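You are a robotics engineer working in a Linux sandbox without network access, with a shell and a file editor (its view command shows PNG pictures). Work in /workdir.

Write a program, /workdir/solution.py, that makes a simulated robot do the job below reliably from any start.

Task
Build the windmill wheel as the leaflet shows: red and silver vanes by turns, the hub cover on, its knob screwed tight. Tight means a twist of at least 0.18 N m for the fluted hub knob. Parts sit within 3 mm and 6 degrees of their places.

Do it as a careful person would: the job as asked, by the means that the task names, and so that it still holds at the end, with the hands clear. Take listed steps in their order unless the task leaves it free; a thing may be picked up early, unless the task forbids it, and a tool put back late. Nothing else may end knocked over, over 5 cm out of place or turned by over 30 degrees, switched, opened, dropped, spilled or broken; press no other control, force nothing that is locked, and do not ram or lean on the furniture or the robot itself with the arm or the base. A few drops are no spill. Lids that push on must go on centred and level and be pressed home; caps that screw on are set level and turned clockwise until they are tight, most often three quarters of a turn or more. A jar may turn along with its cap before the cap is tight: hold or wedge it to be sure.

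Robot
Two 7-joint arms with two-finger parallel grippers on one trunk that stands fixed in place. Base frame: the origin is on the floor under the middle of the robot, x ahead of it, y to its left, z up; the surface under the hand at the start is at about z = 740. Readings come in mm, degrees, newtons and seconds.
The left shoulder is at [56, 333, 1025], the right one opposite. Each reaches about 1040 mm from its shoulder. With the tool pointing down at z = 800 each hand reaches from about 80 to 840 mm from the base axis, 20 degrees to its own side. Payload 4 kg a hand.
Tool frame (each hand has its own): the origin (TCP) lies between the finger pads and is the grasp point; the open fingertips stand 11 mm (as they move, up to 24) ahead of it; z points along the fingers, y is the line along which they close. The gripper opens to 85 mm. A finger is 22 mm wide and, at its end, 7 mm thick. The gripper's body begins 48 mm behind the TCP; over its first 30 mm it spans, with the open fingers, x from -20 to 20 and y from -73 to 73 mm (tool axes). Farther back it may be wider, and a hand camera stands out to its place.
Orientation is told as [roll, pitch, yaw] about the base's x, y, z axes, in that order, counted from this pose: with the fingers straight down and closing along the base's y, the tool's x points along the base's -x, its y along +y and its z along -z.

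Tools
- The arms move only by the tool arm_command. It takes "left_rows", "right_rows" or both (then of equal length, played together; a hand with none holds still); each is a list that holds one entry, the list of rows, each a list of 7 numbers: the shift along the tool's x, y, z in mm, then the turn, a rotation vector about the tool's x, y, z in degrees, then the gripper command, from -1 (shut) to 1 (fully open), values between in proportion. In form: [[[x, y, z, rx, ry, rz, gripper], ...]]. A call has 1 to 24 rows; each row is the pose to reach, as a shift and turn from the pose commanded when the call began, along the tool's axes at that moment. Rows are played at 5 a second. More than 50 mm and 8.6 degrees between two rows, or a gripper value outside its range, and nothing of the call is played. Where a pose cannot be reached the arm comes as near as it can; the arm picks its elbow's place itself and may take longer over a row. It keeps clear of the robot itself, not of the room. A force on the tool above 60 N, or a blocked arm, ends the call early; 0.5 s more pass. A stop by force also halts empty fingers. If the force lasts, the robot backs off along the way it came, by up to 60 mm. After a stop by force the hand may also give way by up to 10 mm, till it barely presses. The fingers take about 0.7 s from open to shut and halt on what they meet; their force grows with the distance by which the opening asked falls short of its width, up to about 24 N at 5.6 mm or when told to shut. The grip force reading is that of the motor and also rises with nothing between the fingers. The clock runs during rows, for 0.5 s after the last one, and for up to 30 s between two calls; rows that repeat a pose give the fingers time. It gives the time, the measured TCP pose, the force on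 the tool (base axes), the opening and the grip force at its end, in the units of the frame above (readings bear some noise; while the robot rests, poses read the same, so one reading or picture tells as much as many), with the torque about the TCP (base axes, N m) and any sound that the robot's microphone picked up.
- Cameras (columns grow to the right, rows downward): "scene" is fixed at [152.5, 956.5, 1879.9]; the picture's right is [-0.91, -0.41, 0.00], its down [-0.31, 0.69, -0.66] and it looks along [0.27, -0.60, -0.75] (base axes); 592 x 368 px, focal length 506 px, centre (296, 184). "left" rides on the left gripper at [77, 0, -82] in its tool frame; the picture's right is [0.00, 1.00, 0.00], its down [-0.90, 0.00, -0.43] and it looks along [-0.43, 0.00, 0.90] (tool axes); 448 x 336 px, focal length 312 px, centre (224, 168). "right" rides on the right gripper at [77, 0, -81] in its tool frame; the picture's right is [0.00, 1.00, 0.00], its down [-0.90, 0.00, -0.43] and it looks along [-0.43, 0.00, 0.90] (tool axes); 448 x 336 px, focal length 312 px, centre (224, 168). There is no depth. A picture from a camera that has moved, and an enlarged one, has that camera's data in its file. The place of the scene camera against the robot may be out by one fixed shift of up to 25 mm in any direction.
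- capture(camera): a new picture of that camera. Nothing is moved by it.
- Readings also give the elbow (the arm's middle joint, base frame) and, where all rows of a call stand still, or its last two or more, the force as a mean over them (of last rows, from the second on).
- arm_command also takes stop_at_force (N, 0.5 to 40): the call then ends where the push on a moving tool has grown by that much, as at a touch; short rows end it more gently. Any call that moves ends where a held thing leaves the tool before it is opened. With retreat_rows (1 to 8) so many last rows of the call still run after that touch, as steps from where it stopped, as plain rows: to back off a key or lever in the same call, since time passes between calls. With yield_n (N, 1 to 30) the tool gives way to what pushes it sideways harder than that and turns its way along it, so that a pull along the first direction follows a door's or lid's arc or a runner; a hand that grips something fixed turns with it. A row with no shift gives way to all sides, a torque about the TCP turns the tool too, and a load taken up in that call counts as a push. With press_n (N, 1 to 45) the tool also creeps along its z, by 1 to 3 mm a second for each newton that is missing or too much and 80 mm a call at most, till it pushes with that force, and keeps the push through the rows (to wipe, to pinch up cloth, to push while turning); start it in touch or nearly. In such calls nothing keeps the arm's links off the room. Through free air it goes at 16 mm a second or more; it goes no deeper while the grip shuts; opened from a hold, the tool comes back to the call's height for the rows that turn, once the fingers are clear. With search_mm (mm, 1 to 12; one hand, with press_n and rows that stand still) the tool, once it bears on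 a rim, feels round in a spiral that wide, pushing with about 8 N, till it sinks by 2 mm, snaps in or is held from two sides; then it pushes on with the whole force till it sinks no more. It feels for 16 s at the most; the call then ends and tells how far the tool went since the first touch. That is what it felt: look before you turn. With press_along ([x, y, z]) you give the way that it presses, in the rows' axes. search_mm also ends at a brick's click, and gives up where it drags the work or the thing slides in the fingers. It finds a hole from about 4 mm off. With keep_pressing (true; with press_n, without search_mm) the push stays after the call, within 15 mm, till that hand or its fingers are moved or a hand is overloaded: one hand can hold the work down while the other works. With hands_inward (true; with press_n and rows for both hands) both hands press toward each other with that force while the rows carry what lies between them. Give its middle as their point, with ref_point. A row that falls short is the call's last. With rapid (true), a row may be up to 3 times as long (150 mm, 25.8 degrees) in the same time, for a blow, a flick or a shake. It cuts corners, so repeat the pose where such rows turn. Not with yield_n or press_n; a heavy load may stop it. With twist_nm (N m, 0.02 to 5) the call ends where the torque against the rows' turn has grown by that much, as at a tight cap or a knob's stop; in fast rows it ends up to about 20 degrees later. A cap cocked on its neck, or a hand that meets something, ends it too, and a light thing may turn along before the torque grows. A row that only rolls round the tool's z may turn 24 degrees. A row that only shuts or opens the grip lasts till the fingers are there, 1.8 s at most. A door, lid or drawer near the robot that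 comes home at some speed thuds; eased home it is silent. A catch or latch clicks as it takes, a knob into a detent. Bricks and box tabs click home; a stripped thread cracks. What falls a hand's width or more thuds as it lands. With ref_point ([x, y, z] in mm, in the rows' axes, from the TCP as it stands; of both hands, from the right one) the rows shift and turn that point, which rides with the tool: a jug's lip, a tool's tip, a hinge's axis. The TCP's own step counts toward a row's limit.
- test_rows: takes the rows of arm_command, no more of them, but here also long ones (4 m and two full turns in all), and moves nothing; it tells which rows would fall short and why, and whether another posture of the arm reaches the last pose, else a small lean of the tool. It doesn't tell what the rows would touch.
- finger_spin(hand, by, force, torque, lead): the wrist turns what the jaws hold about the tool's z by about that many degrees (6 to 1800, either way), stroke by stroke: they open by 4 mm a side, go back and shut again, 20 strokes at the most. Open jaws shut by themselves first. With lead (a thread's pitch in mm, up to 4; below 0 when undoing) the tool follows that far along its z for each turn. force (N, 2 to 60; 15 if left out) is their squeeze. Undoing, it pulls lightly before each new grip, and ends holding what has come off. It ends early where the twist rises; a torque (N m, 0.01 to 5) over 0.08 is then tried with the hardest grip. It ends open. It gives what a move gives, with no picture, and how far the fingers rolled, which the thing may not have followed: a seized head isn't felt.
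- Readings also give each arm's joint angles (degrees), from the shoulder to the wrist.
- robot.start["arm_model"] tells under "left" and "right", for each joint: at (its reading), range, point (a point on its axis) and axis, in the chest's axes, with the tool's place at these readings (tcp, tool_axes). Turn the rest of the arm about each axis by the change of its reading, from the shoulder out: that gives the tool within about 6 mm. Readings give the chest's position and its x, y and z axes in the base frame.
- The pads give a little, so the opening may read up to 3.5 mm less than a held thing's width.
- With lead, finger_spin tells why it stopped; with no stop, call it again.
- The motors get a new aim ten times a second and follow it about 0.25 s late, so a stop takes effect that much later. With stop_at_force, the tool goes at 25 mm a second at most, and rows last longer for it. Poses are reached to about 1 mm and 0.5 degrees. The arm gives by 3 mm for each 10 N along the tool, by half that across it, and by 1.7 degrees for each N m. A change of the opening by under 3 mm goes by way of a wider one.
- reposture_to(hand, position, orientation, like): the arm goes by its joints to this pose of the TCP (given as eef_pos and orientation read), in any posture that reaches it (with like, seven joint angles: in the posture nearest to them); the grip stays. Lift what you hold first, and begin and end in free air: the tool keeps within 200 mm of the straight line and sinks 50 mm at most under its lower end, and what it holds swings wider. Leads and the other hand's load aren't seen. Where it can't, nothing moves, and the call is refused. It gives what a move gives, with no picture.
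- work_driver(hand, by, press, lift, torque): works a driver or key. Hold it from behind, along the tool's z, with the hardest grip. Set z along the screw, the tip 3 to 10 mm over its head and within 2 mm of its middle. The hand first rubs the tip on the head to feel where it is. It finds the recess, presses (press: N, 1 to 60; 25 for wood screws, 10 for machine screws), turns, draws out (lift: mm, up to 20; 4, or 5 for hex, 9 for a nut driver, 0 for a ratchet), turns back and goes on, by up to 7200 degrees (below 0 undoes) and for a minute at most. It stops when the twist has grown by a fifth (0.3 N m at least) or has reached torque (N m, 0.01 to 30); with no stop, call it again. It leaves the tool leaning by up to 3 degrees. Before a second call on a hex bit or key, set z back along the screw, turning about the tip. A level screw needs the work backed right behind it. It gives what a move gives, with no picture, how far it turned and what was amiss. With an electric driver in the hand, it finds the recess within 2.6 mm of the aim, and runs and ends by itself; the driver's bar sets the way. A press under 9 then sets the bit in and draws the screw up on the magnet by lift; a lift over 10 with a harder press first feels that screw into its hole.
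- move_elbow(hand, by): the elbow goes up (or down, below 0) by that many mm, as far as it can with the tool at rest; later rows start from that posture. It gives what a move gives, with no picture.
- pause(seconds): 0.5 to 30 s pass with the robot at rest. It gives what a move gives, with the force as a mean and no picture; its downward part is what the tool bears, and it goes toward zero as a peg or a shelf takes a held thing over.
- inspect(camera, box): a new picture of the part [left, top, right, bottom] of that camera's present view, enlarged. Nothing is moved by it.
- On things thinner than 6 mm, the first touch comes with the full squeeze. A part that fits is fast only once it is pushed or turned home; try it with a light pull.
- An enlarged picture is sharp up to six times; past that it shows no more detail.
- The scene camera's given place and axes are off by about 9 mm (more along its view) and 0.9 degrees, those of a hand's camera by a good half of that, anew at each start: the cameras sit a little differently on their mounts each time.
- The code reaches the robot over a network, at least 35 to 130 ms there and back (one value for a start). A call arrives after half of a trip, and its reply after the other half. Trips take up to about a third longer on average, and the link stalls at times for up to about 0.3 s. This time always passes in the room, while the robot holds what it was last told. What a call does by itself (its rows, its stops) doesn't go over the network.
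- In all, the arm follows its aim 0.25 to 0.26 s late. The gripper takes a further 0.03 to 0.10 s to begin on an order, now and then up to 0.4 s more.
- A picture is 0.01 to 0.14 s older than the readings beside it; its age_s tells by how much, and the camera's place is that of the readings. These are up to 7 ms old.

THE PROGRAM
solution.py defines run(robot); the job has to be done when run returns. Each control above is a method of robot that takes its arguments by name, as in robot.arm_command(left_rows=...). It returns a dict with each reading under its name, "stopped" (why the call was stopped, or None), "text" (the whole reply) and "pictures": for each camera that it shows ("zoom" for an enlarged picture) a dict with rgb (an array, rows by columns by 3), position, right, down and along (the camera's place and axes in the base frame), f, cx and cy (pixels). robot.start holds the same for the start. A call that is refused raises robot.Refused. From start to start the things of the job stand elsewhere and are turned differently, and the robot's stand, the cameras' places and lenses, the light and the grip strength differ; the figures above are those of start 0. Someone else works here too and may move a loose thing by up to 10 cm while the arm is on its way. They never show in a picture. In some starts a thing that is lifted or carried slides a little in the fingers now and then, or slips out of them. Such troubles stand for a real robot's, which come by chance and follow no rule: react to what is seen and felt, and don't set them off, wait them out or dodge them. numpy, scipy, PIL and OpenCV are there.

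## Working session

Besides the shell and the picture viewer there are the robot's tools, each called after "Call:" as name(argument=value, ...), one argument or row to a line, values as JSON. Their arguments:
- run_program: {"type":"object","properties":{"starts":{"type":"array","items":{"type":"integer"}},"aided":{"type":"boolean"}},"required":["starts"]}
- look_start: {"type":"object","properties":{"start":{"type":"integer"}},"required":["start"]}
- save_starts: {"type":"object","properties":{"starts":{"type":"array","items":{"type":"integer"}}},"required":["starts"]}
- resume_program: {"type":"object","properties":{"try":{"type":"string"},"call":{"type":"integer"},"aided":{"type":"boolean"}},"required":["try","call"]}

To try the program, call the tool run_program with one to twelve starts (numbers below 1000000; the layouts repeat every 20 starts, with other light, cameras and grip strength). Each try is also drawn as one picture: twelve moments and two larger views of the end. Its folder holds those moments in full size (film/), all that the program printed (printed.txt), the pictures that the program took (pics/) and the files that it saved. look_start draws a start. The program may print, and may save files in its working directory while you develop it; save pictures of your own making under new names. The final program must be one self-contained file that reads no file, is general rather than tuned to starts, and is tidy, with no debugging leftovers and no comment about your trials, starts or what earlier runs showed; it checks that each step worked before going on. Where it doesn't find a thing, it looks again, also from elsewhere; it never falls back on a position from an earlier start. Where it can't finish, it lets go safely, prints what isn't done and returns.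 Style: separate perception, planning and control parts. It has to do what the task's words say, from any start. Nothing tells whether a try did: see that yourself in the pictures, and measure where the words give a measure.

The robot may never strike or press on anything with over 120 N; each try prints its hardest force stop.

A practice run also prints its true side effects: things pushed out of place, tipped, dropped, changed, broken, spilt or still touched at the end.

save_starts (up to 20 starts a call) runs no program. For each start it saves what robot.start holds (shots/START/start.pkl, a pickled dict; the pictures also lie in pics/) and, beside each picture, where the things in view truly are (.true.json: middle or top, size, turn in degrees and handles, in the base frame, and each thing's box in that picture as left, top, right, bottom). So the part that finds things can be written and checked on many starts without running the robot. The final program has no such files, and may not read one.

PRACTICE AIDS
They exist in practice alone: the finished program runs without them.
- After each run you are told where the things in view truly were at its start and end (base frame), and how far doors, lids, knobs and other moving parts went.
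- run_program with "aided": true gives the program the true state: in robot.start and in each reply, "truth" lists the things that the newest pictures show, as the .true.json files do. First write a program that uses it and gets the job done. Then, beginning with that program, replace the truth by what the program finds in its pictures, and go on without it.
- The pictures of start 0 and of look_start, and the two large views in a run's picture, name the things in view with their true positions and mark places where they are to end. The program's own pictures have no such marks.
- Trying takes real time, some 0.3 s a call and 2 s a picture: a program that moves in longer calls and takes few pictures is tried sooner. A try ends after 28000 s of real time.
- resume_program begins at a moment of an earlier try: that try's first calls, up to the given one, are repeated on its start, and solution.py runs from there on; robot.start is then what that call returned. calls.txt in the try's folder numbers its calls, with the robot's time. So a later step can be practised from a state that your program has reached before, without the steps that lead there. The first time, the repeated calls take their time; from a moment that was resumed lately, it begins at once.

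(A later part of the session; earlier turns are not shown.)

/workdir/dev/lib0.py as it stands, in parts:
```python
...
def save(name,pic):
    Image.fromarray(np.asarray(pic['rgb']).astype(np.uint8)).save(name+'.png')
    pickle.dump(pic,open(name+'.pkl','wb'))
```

Call:
run_program(
  starts=[8],
  aided=true,
)

```text
start 8: the program ran to its end; ended at 96 s after 92 calls; force stops 0; side effects: none; picture: runs/003_start8/film.png
truly, at the start (base frame, mm): windmill wheel frame middle [512.0, -32.0, 771.0], turned 1.0 degrees; silver windmill vane middle [475.0, 417.0, 756.0], turned -103.0 degrees; red windmill vane middle [461.0, 177.0, 756.0], turned 118.0 degrees; silver windmill vane middle [477.0, 290.0, 756.0], turned 2.0 degrees; red windmill vane middle [467.0, -254.0, 756.0], turned 170.0 degrees; silver windmill vane middle [609.0, 447.0, 754.0], turned 2.0 degrees; red windmill vane middle [624.0, 294.0, 756.0], turned 2.0 degrees; silver windmill vane middle [393.0, -462.0, 756.0], turned 34.0 degrees; red windmill vane middle [467.0, -345.0, 756.0], turned -6.0 degrees; windmill hub cover middle [599.0, -316.0, 754.0], turned -6.0 degrees; fluted hub knob middle [730.0, 227.0, 752.0], turned 103.0 degrees; windmill vane tray middle [556.0, 292.0, 747.0], turned -88.0 degrees; windmill parts tray middle [544.0, -353.0, 747.0], turned -96.0 degrees; windmill leaflet middle [869.0, -137.0, 873.0], turned -78.0 degrees
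truly, at the end (base frame, mm): windmill wheel frame middle [512.0, -32.0, 771.0], turned 1.0 degrees; silver windmill vane middle [475.0, 417.0, 756.0], turned -103.0 degrees; red windmill vane middle [461.0, 177.0, 756.0], turned 118.0 degrees; silver windmill vane middle [477.0, 290.0, 756.0], turned 2.0 degrees; red windmill vane middle [624.0, 294.0, 756.0], turned 2.0 degrees; silver windmill vane middle [393.0, -462.0, 756.0], turned 34.0 degrees; windmill hub cover middle [599.0, -316.0, 754.0], turned -6.0 degrees; fluted hub knob middle [730.0, 227.0, 752.0], turned 103.0 degrees; windmill vane tray middle [556.0, 292.0, 747.0], turned -88.0 degrees; windmill parts tray middle [544.0, -353.0, 747.0], turned -96.0 degrees; windmill leaflet middle [869.0, -137.0, 873.0], turned -78.0 degrees
4, -40.8, 142.4] [-0.2, 0.2, -0.8] 85.1 72.7
   stopped None ["right joints allow a turn about the tool's z of: [360.0, -110.0]"]
right move [ 549. -316.  800.] [0, -40, 0] err [-1.6  0.3 -0.6] [-0.1 -0.1  0.1] [28.3, 43.9, 35.6, 137.6, 26.8, -41.2, 142.7] [0.0, 0.0, 0.7] 85.1 73.5
   stopped None ["right joints allow a turn about the tool's z of: [310.0, -130.0]"]
right move [ 599. -316.  830.] [0, 0, -90] err [ 0.4 -0.7  0.2] [ 0.4  0.  -0. ] [6.4, 43.5, 9.2, 84.1, -8.4, 53.1, 95.4] [-0.3, 0.1, -0.3] 85.1 76.8
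   stopped None ["right joints allow a turn about the tool's z of: [310.0, -130.0]"]
right move [ 599. -316.  830.] [0, 0, -90] err [ 0.4 -0.2  0.4] [-0.2  0.1 -0.1] [7.0, 43.6, 9.6, 84.0, -8.0, 53.2, 94.7] [0.1, 0.0, 0.0] 85.1 77.6
   stopped None ["left joints allow a turn about the tool's z of: [20.0, -360.0]"]
left move [730. 227. 800.] [0, 0, 0] err [1.5 0.9 1. ] [0.1 0.2 0.1] [-0.7, 68.1, -32.2, 41.9, 30.7, 75.9, 159.1] [0.5, -0.2, -0.1] 85.1 80.3
   stopped None ["left joints allow a turn about the tool's z of: [20.0, -360.0]"]
left move [730. 227. 800.] [0, 0, 0] err [0.1 0.  0. ] [0.1 0.2 0.1] [-0.8, 67.9, -32.2, 42.5, 30.7, 75.5, 158.9] [-1.2, 0.9, -0.7] 85.1 81.1
   stopped None ["left joints allow a turn about the tool's z of: [150.0, -360.0]"]
left move [700. 227. 790.] [0, -45, 0] err [-0.2  2.7 -0.8] [ 0.1 -0.3 -0.2] [44.6, 59.4, 48.7, 110.9, 38.1, -31.2, 107.6] [0.1, -0.4, 0.2] 85.1 84.8
   stopped None ["left joints allow a turn about the tool's z of: [150.0, -360.0]"]
left move [700. 227. 790.] [0, -45, 0] err [-0.5 -0.8  0.3] [ 0.1 -0.3 -0.2] [45.0, 59.2, 48.6, 110.8, 38.0, -30.8, 107.5] [0.7, 0.0, 0.2] 85.1 85.6
   stopped None ["right joints allow a turn about the tool's z of: [360.0, 0.0]"]
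right move [ 560. -600.  850.] [0, 0, 0] err [ 0.6 -0.3 -1.6] [-0.1 -0.2  0.2] [-55.2, 59.5, -59.4, 74.6, 50.8, 73.1, 175.3] [-0.2, 0.6, -1.0] 85.1 88.9
   stopped None ["right joints allow a turn about the tool's z of: [360.0, 0.0]"]
1 85.1 0.1 89.7
   stopped None ["right joints allow a turn about the tool's z of: [360.0, 0.0]"]
0.5 64.0 0.0 90.9
   stopped None ["right joints allow a turn about the tool's z of: [360.0, 0.0]"]
0 41.8 0.1 92.0
   stopped None ["right joints allow a turn about the tool's z of: [360.0, 0.0]"]
-0.4 25.2 0.0 93.1
   stopped None ["right joints allow a turn about the tool's z of: [360.0, 0.0]"]
-0.6 17.2 0.0 94.5
   stopped None ["right joints allow a turn about the tool's z of: [360.0, 0.0]"]
-1 0.1 17.4 95.6
```

```bash
cd /workdir; grep -v "joints allow" runs/003_start8/printed.txt | grep move | cut -c1-170 | head -48; cat > dev/mont.py <<'E'
import sys
from PIL import Image, ImageDraw
import os
out=sys.argv[1];cols=int(sys.argv[2]);fs=sys.argv[3:]
ims=[Image.open(f).convert('RGB') for f in fs]
w=max(i.width for i in ims);h=max(i.height for i in ims)
W=Image.new('RGB',(w*cols,h*((len(ims)+cols-1)//cols)))
for i,im in enumerate(ims):
    ImageDraw.Draw(im).text((2,2),os.path.basename(fs[i]),fill=(255,255,0))
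    W.paste(im,(w*(i%cols),h*(i//cols)))
W.save(out)
E
d=runs/003_start8; python3 dev/mont.py v/a.png 4 $d/w?.png $d/w10.png; python3 dev/mont.py v/b.png 4 $d/v?.png ; python3 dev/mont.py v/c.png 4 $d/[ckg]?.png
```

```text
left move [ 479.  400. 1000.] None err [-0.9 -0.9 -1.9] [-0.2 -0.1 -0.1] [-40.1, 24.1, -43.9, 92.4, 17.3, 70.4, 173.0] [0.0, 0.3, 0.2] 85.1 1.6
right move [512. -32. 880.] [0, 0, 0] err [ 1.3  0.1 -1.1] [-0.2  0.   0. ] [12.8, 46.4, -38.7, 78.9, 30.0, 65.3, 124.6] [1.0, 0.0, -0.8] 85.1 3.1
right move [512. -32. 880.] [0, 0, 0] err [ 0.2 -0.3  1.4] [ 0.  -0.1  0. ] [12.5, 45.9, -38.9, 79.3, 29.8, 65.1, 124.6] [0.3, -0.8, 0.8] 85.1 3.9
right move [512. -32. 830.] [0, 0, 0] err [-2.1 -0.1 -0.6] [0. 0. 0.] [13.4, 49.6, -36.9, 82.8, 32.4, 58.5, 122.3] [0.0, 0.1, 0.6] 85.1 5.1
right move [512. -32. 830.] [0, 0, 0] err [0.2 0.4 0. ] [0. 0. 0.] [13.3, 49.7, -36.9, 82.4, 32.4, 58.7, 122.6] [0.0, 0.3, 0.3] 85.1 5.8
right move [512. -32. 830.] [0, 0, 60] err [0.4 0.  0.4] [0.3 0.1 0.1] [6.6, 55.4, -52.3, 82.1, 45.7, 65.0, 173.8] [0.8, -0.9, -0.6] 85.1 8.2
right move [512. -32. 830.] [0, 0, 60] err [0.  0.2 0.2] [ 0.2 -0.  -0.1] [6.7, 55.4, -52.2, 82.1, 45.7, 64.9, 173.6] [0.4, 0.1, -0.7] 85.1 9.0
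right move [512. -32. 830.] [0, 0, -60] err [-0.7 -0.8 -0.8] [-0.2  0.1 -0.3] [19.9, 46.5, -23.9, 82.7, 21.0, 55.5, 70.5] [0.2, 0.0, -0.2] 85.1 12.7
right move [512. -32. 830.] [0, 0, -60] err [0.6 0.1 0.5] [-0.2  0.1  0.3] [19.8, 46.6, -24.2, 82.3, 21.1, 55.8, 71.1] [-0.8, 0.4, -0.8] 85.1 13.5
right move [512. -32. 880.] [0, 0, -120] err [-0.3  0.6  0.9] [ 0.1 -0.3 -0.3] [27.8, 40.2, -9.7, 80.4, 7.3, 59.8, 20.7] [-0.1, 0.4, 0.0] 85.1 15.8
right move [512. -32. 880.] [0, 0, -120] err [-1.  -0.6 -0.6] [ 0.1 -0.3  0.4] [27.6, 40.2, -9.9, 80.7, 7.5, 59.5, 21.3] [0.0, 0.2, 0.5] 85.1 16.6
right move [512. -32. 830.] [0, 0, -179] err [ 1.1  0.3 -1.2] [-0.   0.3 -0.2] [36.2, 44.0, 5.4, 83.0, -4.9, 53.4, -28.6] [0.3, -0.5, -1.0] 85.1 18.9
right move [512. -32. 830.] [0, 0, -179] err [ 0.1 -0.9  1.2] [-0.   0.3 -0.1] [36.2, 43.6, 5.4, 83.3, -4.8, 53.5, -28.5] [-0.3, 0.4, 0.3] 85.1 19.7
right move [512. -32. 850.] [0, 0, -90] err [-0.3  0.1 -0.3] [-0.2 -0.2  0.1] [23.2, 43.7, -18.2, 81.9, 15.3, 56.8, 45.1] [0.3, -0.2, 0.1] 85.1 22.8
right move [512. -32. 850.] [0, 0, -90] err [ 0.   0.3 -0.1] [ 0.3 -0.2 -0. ] [22.8, 43.6, -18.4, 82.2, 15.0, 56.3, 45.3] [-0.2, 0.7, -0.1] 85.1 23.6
right move [512. -32. 840.] [0, 25, 0] err [-0.2  0.2 -0.1] [-0.2  0.3  0.3] [12.5, 66.6, -44.2, 50.5, 23.7, 93.3, 135.8] [0.2, 0.4, -0.6] 85.1 26.8
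right move [512. -32. 840.] [0, 25, 0] err [ 0.2 -0.6  1.4] [ 0.1 -0.3 -0.2] [11.9, 66.0, -44.3, 51.7, 23.5, 92.2, 135.3] [-0.2, 0.4, 0.3] 85.1 27.5
right move [472. -32. 840.] [0, -20, 0] err [-0.4  0.6 -1.9] [-0.1  0.2 -0.1] [28.8, 36.1, -22.4, 107.1, 51.3, 35.6, 92.3] [0.1, 0.1, 0.5] 85.1 29.5
right move [472. -32. 840.] [0, -20, 0] err [ 0.4  0.9 -0.2] [ 0.2 -0.2  0.4] [28.8, 35.7, -22.2, 107.7, 52.0, 34.9, 92.1] [0.1, -0.6, -0.3] 85.1 30.3
right move [512. -62. 840.] [20, 0, 0] err [ 0.  -0.9  0.1] [-0.4 -0.1 -0.2] [-10.3, 50.1, -51.7, 96.2, 30.4, 41.3, 132.0] [0.7, 0.1, 0.0] 85.1 32.0
right move [512. -62. 840.] [20, 0, 0] err [-0.1  0.1  0.1] [ 0.1  0.3 -0.3] [-10.7, 50.6, -52.2, 95.9, 30.1, 41.5, 132.5] [-0.7, -0.5, -0.4] 85.1 32.7
right move [512. -32. 980.] [0, 0, 0] err [-1.3 -1.2  0.4] [0.3 0.2 0.4] [9.7, 42.1, -47.5, 70.0, 29.8, 80.0, 126.1] [-0.2, 0.1, -0.3] 85.1 34.4
right move [512. -32. 980.] [0, 0, 0] err [0.7 0.5 0.2] [-0.3 -0.3 -0.1] [10.6, 42.2, -47.0, 69.5, 30.3, 80.4, 125.2] [0.2, 0.4, -0.8] 85.1 35.2
right move [ 440. -342.  860.] [0, 0, 0] err [-0.2  1.5 -2.6] [ 0.1 -0.  -0.1] [-35.8, 34.2, -48.7, 113.7, 34.6, 47.7, 147.6] [0.1, -0.3, -0.1] 85.1 38.3
right move [ 440. -342.  860.] [0, 0, 0] err [-0.5 -0.5  0.5] [ 0.1 -0.  -0.1] [-36.4, 33.9, -49.1, 113.5, 34.3, 48.1, 148.1] [0.3, 0.9, 0.4] 85.1 39.8
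right move [ 440. -342.  800.] [0, 0, 0] err [ 0.6 -0.8  0.5] [0.2 0.1 0.4] [-31.2, 40.1, -42.0, 116.7, 42.3, 39.5, 142.0] [0.9, -0.6, -0.6] 85.1 41.2
right move [ 440. -342.  800.] [0, 0, 0] err [0.5 0.9 0.6] [-0.3  0.2 -0.1] [-30.3, 39.9, -41.5, 116.6, 42.3, 39.7, 140.9] [-1.3, 0.1, -0.9] 85.1 42.0
right move [ 460. -342.  810.] [0, 25, 0] err [-0.2 -1.3  0.7] [ 0.2 -0.6  0.1] [-25.1, 55.0, -42.7, 87.4, 30.1, 76.4, 154.7] [0.4, -0.1, -0.9] 85.1 43.5
right move [ 460. -342.  810.] [0, 25, 0] err [0.3 0.3 0.1] [-0.4  0.2 -0.4] [-24.3, 55.5, -42.3, 86.4, 29.8, 77.5, 154.1] [0.6, 0.3, 0.2] 85.1 44.3
right move [ 460. -342.  800.] [0, 0, -90] err [ 0.4  1.  -0.1] [0.3 0.  0.3] [-14.0, 35.1, -17.1, 113.7, 17.3, 33.6, 75.6] [-0.5, -1.1, -0.2] 85.1 47.4
right move [ 460. -342.  800.] [0, 0, -90] err [-1.4 -0.6 -0.1] [-0.2  0.1 -0.2] [-13.5, 35.0, -16.5, 113.9, 17.6, 33.6, 74.9] [-1.0, 0.1, -0.4] 85.1 48.2
right move [ 460. -312.  800.] [0, -40, -90] err [ 0.2 -0.8 -0.4] [ 0.2 -0.1  0.2] [33.8, 46.6, 8.5, 105.5, 36.3, 54.2, 34.7] [-0.2, 0.3, -1.1] 85.1 49.9
right move [ 460. -312.  800.] [0, -40, -90] err [ 0.4  0.9 -0.7] [ 0.1 -0.1  0.2] [34.1, 46.7, 8.4, 105.3, 36.3, 54.4, 34.6] [-0.1, 0.4, 0.1] 85.1 50.7
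right move [ 460. -342.  800.] [0, 0, -179] err [-0.1 -1.   1.2] [-0.2  0.1 -0.1] [3.8, 33.4, 8.0, 114.3, -7.8, 32.8, 10.4] [-1.0, -0.1, -0.1] 85.1 53.9
right move [ 460. -342.  800.] [0, 0, -179] err [-0.1  0.7  0.2] [-0.2  0.1 -0.2] [4.1, 33.5, 8.0, 114.4, -7.9, 32.7, 10.0] [-0.8, 0.2, 0.4] 85.1 54.6
right move [ 520. -342.  800.] [0, -30, -179] err [ 0.4 -0.1  0.3] [ 0.3 -0.2  0.1] [2.2, 57.9, 7.0, 67.1, -4.1, 85.1, 5.7] [0.2, -0.8, 0.1] 85.1 56.3
right move [ 520. -342.  800.] [0, -30, -179] err [ 0.  -0.2 -0.2] [ 0.3 -0.1  0.1] [2.2, 57.9, 7.0, 67.2, -4.1, 85.1, 5.7] [-0.2, -0.4, -0.4] 85.1 57.1
right move [ 460. -342.  850.] [0, 0, -90] err [-0.5  1.4 -0.1] [-0.6  0.2  0.2] [-15.0, 29.3, -19.2, 111.1, 14.8, 42.1, 77.3] [0.1, 0.7, 0.1] 85.1 60.2
right move [ 460. -342.  850.] [0, 0, -90] err [ 0.7 -0.6 -0.1] [ 0.2  0.1 -0.3] [-16.3, 29.6, -19.6, 110.8, 14.0, 42.1, 78.2] [0.3, -0.3, -0.2] 85.1 61.0
right move [ 390. -342.  800.] [0, -40, 0] err [28.5 -0.2 20.3] [ 13.   13.1 -35.6] [43.1, 30.2, 48.6, 145.1, 51.5, -16.5, 84.9] [0.0, -0.7, -1.0] 85.1 63.8
right move [ 390. -342.  800.] [0, -40, 0] err [28.8 -0.1 20.2] [ 12.8  13.1 -35.2] [41.6, 29.6, 46.6, 145.1, 48.3, -15.8, 88.6] [0.0, -0.4, -0.4] 85.1 64.6
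right move [ 460. -372.  800.] [0, -40, 60] err [-41.3  29.8  20.3] [  4.9  19.7 -94.1] [37.3, 28.0, 40.6, 145.1, 38.3, -13.8, 99.0] [0.1, 0.4, -0.2] 85.1 65.7
right move [ 460. -372.  800.] [0, -40, 60] err [-39.6  29.9  20.3] [  4.7  19.7 -92.7] [32.3, 26.7, 34.6, 144.9, 28.5, -12.7, 110.6] [0.2, 0.6, -0.5] 85.1 66.7
right move [ 599. -316.  830.] [0, 0, 0] err [ 0.5 -0.1  0.9] [0.1 0.2 0.2] [-16.6, 48.3, -32.5, 82.6, 28.2, 57.5, 157.6] [0.6, -0.1, -0.6] 85.1 69.1
right move [ 599. -316.  830.] [0, 0, 0] err [-0.1  0.5  0.2] [-0.2 -0.   0.3] [-16.2, 48.1, -32.2, 83.0, 28.5, 57.1, 157.3] [0.1, -0.3, 0.6] 85.1 69.9
right move [ 549. -316.  800.] [0, -40, 0] err [ 0.7  0.4 -0.2] [-0.1 -0.2 -0.4] [28.7, 43.9, 35.6, 137.3, 26.4, -40.8, 142.4] [-0.2, 0.2, -0.8] 85.1 72.7
right move [ 549. -316.  800.] [0, -40, 0] err [-1.6  0.3 -0.6] [-0.1 -0.1  0.1] [28.3, 43.9, 35.6, 137.6, 26.8, -41.2, 142.7] [0.0, 0.0, 0.7] 85.1 73.5
right move [ 599. -316.  830.] [0, 0, -90] err [ 0.4 -0.7  0.2] [ 0.4  0.  -0. ] [6.4, 43.5, 9.2, 84.1, -8.4, 53.1, 95.4] [-0.3, 0.1, -0.3] 85.1 76.8
```

View /workdir/v/a.png

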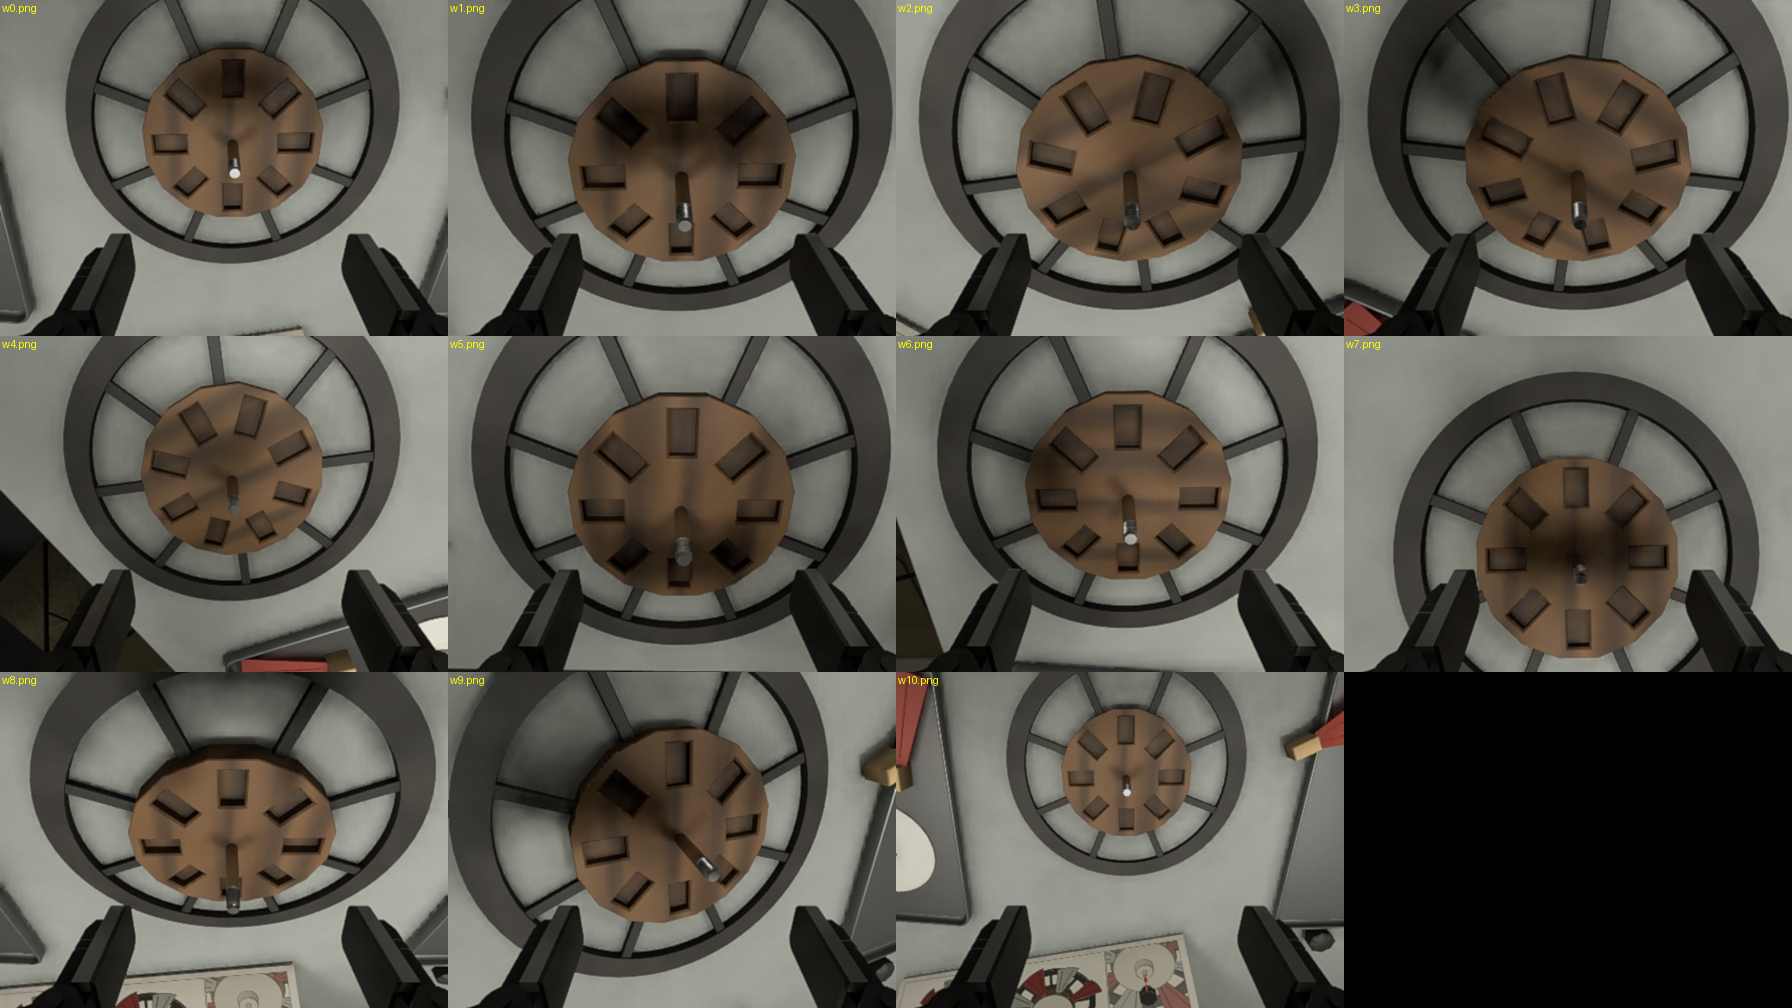

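View /workdir/v/b.png

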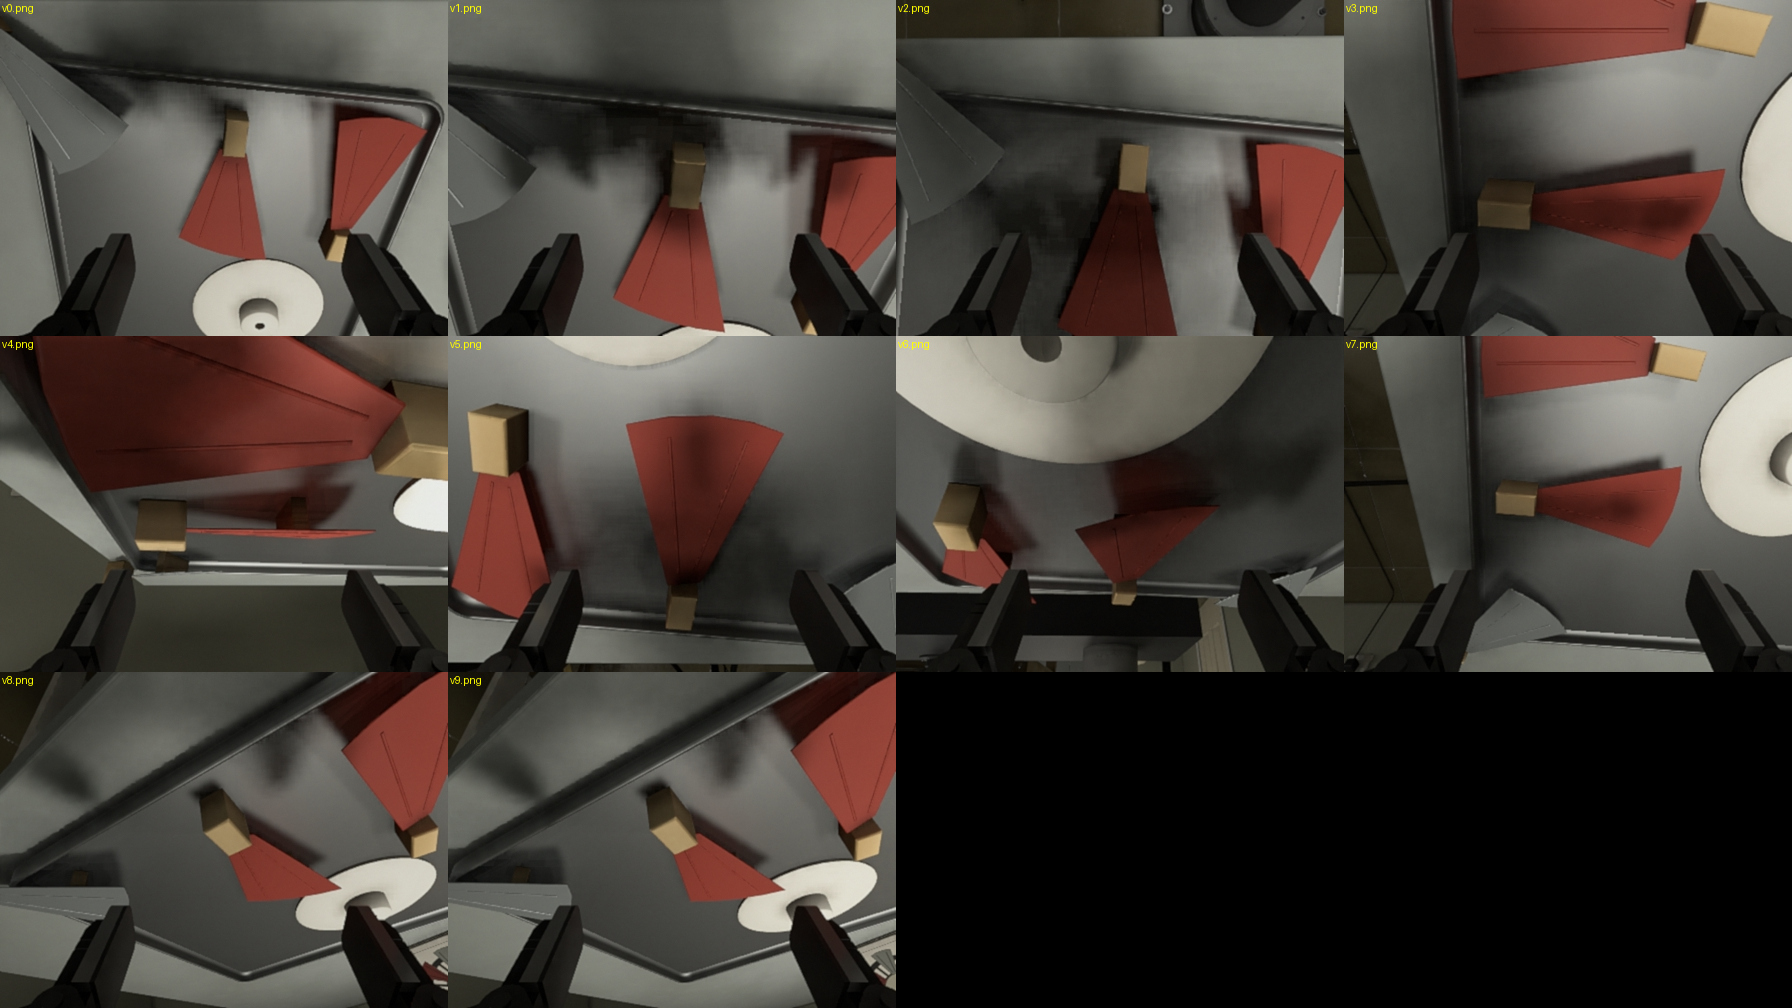

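View /workdir/v/c.png

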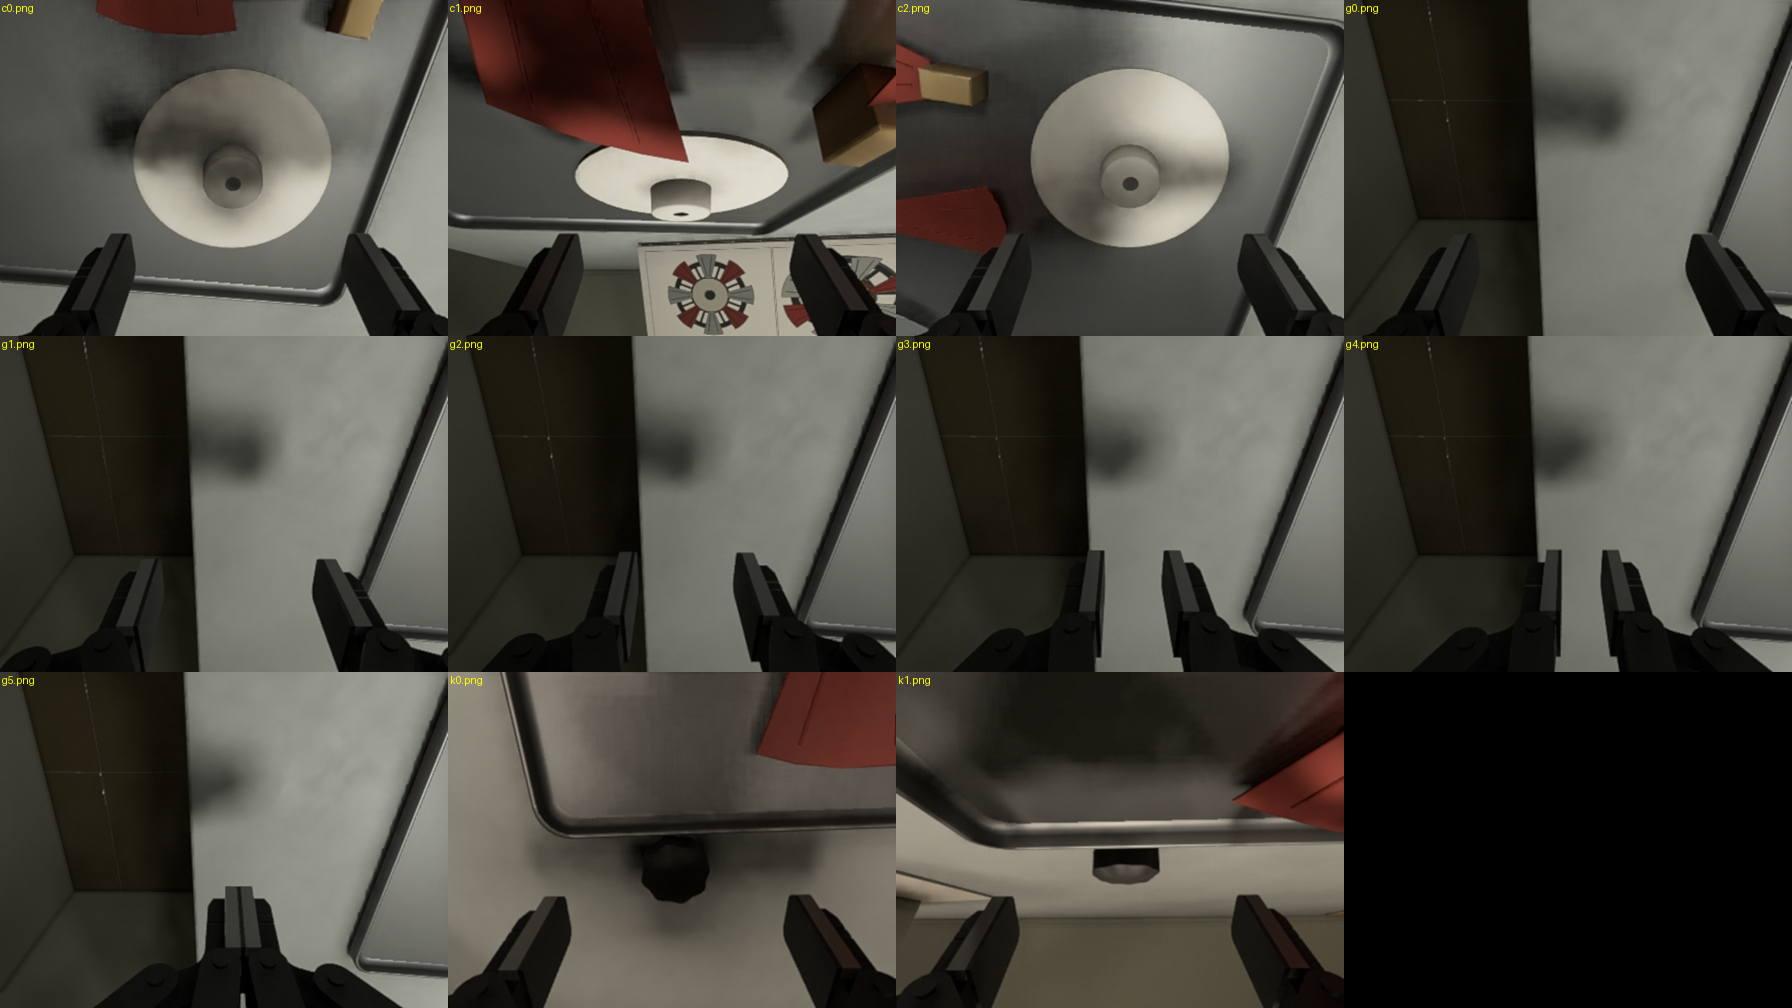

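```bash
cd /workdir; cat > dev/m1.py <<'E'
import pickle,numpy as np,cv2
from scipy.spatial.transform import Rotation as Rot
np.set_printoptions(precision=3,suppress=True,linewidth=160)
d='runs/003_start8/'
for n in [f'w{i}' for i in range(11)]+['g0','g1','g2','g3','k0','k1']:
    P=pickle.load(open(d+n+'.pkl','rb'))
    C=np.c_[P['right'],P['down'],P['along']]
    print(n,P['R'].T@(P['position']-P['p']),Rot.from_matrix(P['R'].T@C).as_euler('xyz',degrees=True),P['f'],P['cx'],P['cy'],P['age_s'],P['p'])
def rect(P,c,z,half,s=6):
    u=np.arange(-half,half,1/s)
    X,Y=np.meshgrid(u,u)
    W=np.stack([c[0]+X,c[1]-Y,0*X+z],-1)-P['position']
    C=np.c_[P['right'],P['down'],P['along']]
    q=W@C
    return cv2.remap(P['rgb'],(P['cx']+P['f']*q[...,0]/q[...,2]-.5).astype('f4'),(P['cy']+P['f']*q[...,1]/q[...,2]-.5).astype('f4'),cv2.INTER_CUBIC)
P=pickle.load(open(d+'w7.pkl','rb'))
cv2.imwrite('v/a.png',rect(P,[512,-32],756,135,4)[...,::-1])
import glob
for s in range(20):
    st=pickle.load(open(f'shots/{s}/start.pkl','rb'))
    for c in ['left','right']:
        P=st['pictures'][c];C=np.c_[P['right'],P['down'],P['along']];R=np.diag([-1.,1,-1])
        print(s,c,R.T@(P['position']-st[c+'_eef_pos']),Rot.from_matrix(R.T@C).as_euler('xyz',degrees=True),P['f'],end=' | ')
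    print()
E
python3 dev/m1.py
```

```text
w0 [ 77.257  -0.4   -81.935] [-25.366   0.035  89.926] 312.5 224.0 168.0 0.028 [512.2 -32.3 881.4]
w1 [ 77.3  -0.4 -81.9] [-25.404   0.021  89.908] 312.5 224.0 168.0 0.046 [512.2 -31.6 830. ]
w2 [ 77.051   0.16  -82.069] [-25.439   0.115  89.874] 312.5 224.0 168.0 0.047 [512.  -31.8 830.2]
w3 [ 76.676  -0.335 -81.833] [-25.429  -0.022  89.912] 312.5 224.0 168.0 0.043 [512.6 -31.9 830.5]
w4 [ 76.308  -0.118 -81.635] [-25.545  -0.067  89.984] 312.5 224.0 168.0 0.044 [511.  -32.6 879.4]
w5 [ 76.284  -0.095 -81.801] [-25.496  -0.054  89.882] 312.5 224.0 168.0 0.024 [512.1 -32.9 831.2]
w6 [ 76.831  -0.113 -82.1  ] [-25.481  -0.04   89.948] 312.5 224.0 168.0 0.038 [512.  -31.7 849.9]
w7 [ 77.084   0.216 -81.44 ] [-25.416  -0.007  89.925] 312.5 224.0 168.0 0.032 [512.2 -32.6 841.4]
w8 [ 77.003  -0.185 -82.356] [-25.404  -0.1    90.011] 312.5 224.0 168.0 0.018 [472.4 -31.1 839.8]
w9 [ 77.157  -0.093 -81.812] [-25.356   0.054  89.913] 312.5 224.0 168.0 0.022 [511.9 -61.9 840.1]
w10 [ 77.473  -0.164 -81.807] [-25.435  -0.002  89.958] 312.5 224.0 168.0 0.036 [512.7 -31.5 980.2]
g0 [ 77.258  -0.108 -81.735] [-25.417  -0.047  89.928] 312.5 224.0 168.0 0.031 [ 560.3 -600.6  847.9]
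g1 [ 77.258  -0.35  -81.634] [-25.422   0.05   89.925] 312.5 224.0 168.0 0.043 [ 560.3 -600.5  848. ]
g2 [ 77.258  -0.208 -81.735] [-25.42   -0.047  89.925] 312.5 224.0 168.0 0.021 [ 560.3 -600.5  847.9]
g3 [ 77.258  -0.208 -81.735] [-25.42   -0.047  89.925] 312.5 224.0 168.0 0.033 [ 560.3 -600.5  847.9]
k0 [ 75.786  -0.326 -81.637] [-25.471   0.018  89.966] 312.5 224.0 168.0 0.049 [730.1 227.  800. ]
k1 [ 76.157  -0.54  -80.656] [-25.449   0.089  89.952] 312.5 224.0 168.0 0.048 [699.5 226.2 790.3]
0 left [ 76.9  -1.1 -81.3] [-25.535   0.085  90.005] 312.5 | 0 right [ 77.4   0.1 -82.1] [-25.571   0.124  90.017] 312.5 | 
1 left [ 77.5  -1.  -81.3] [-25.443   0.001  89.946] 312.5 | 1 right [ 76.9   0.5 -82. ] [-25.43   -0.039  89.933] 312.5 | 
2 left [ 77.9   0.8 -81.5] [-25.494  -0.078  89.911] 312.5 | 2 right [ 76.4   0.  -81.9] [-25.481  -0.057  89.92 ] 312.5 | 
3 left [ 77.1  -1.  -81.4] [-25.561   0.083  90.006] 312.5 | 3 right [ 77.3   0.3 -81.8] [-25.625   0.131  90.058] 312.5 | 
4 left [ 77.8   1.1 -81.3] [-25.481   0.033  89.948] 312.5 | 4 right [ 76.1  -0.1 -81.8] [-25.486   0.037  89.949] 312.5 | 
5 left [ 77.6   0.2 -81.1] [-25.504  -0.016  90.009] 312.5 | 5 right [ 76.5   0.4 -81.5] [-25.563  -0.041  90.085] 312.5 | 
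6 left [ 76.6  -1.3 -81.1] [-25.584   0.017  89.966] 312.5 | 6 right [ 77.4   0.1 -81.9] [-25.589   0.115  89.896] 312.5 | 
7 left [ 75.8   0.7 -81.1] [-25.502   0.023  90.025] 312.5 | 7 right [ 76.6  -0.7 -81.6] [-25.512   0.066  90.01 ] 312.5 | 
8 left [ 76.1  -0.5 -81.3] [-25.443   0.013  89.922] 312.5 | 8 right [ 77.1  -0.2 -81.8] [-25.443   0.021  89.945] 312.5 | 
9 left [ 78.1  -0.1 -81.1] [-25.448  -0.016  90.019] 312.5 | 9 right [ 76.8   0.3 -81.7] [-25.525  -0.009  90.065] 312.5 | 
10 left [ 78.    0.7 -81.3] [-25.543  -0.072  90.028] 312.5 | 10 right [ 76.5   0.1 -81.6] [-25.594  -0.028  90.075] 312.5 | 
11 left [ 76.3   0.6 -81.5] [-25.481   0.026  90.063] 312.5 | 11 right [ 76.7  -0.6 -81.7] [-25.494  -0.002  90.073] 312.5 | 
12 left [ 77.7   0.5 -81.3] [-25.443  -0.002  89.993] 312.5 | 12 right [ 76.7   0.3 -81.6] [-25.525   0.044  90.023] 312.5 | 
13 left [ 75.9  -1.  -81.6] [-25.571  -0.048  90.069] 312.5 | 13 right [ 77.6   0.  -81.6] [-25.607   0.034  90.086] 312.5 | 
14 left [ 76.6   1.  -81.1] [-25.481  -0.081  90.028] 312.5 | 14 right [ 76.6  -0.4 -81.8] [-25.54   -0.02   90.046] 312.5 | 
15 left [ 76.1   0.6 -81.2] [-25.486  -0.034  89.924] 312.5 | 15 right [ 76.9  -0.5 -81.9] [-25.435  -0.046  89.986] 312.5 | 
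16 left [ 77.7   0.7 -81.3] [-25.563   0.107  89.994] 312.5 | 16 right [ 76.5   0.1 -81.8] [-25.473   0.055  90.006] 312.5 | 
17 left [ 78.5  -0.2 -81.3] [-25.62    0.027  89.988] 312.5 | 17 right [ 76.6   0.2 -82.1] [-25.709   0.057  90.021] 312.5 | 
18 left [ 78.3  -0.2 -81.3] [-25.43   -0.023  89.888] 312.5 | 18 right [ 76.8   0.7 -81.8] [-25.425  -0.014  89.889] 312.5 | 
19 left [ 75.9   1.1 -81.3] [-25.499  -0.096  89.88 ] 312.5 | 19 right [ 76.6  -0.4 -82. ] [-25.486  -0.085  89.878] 312.5 | 
```

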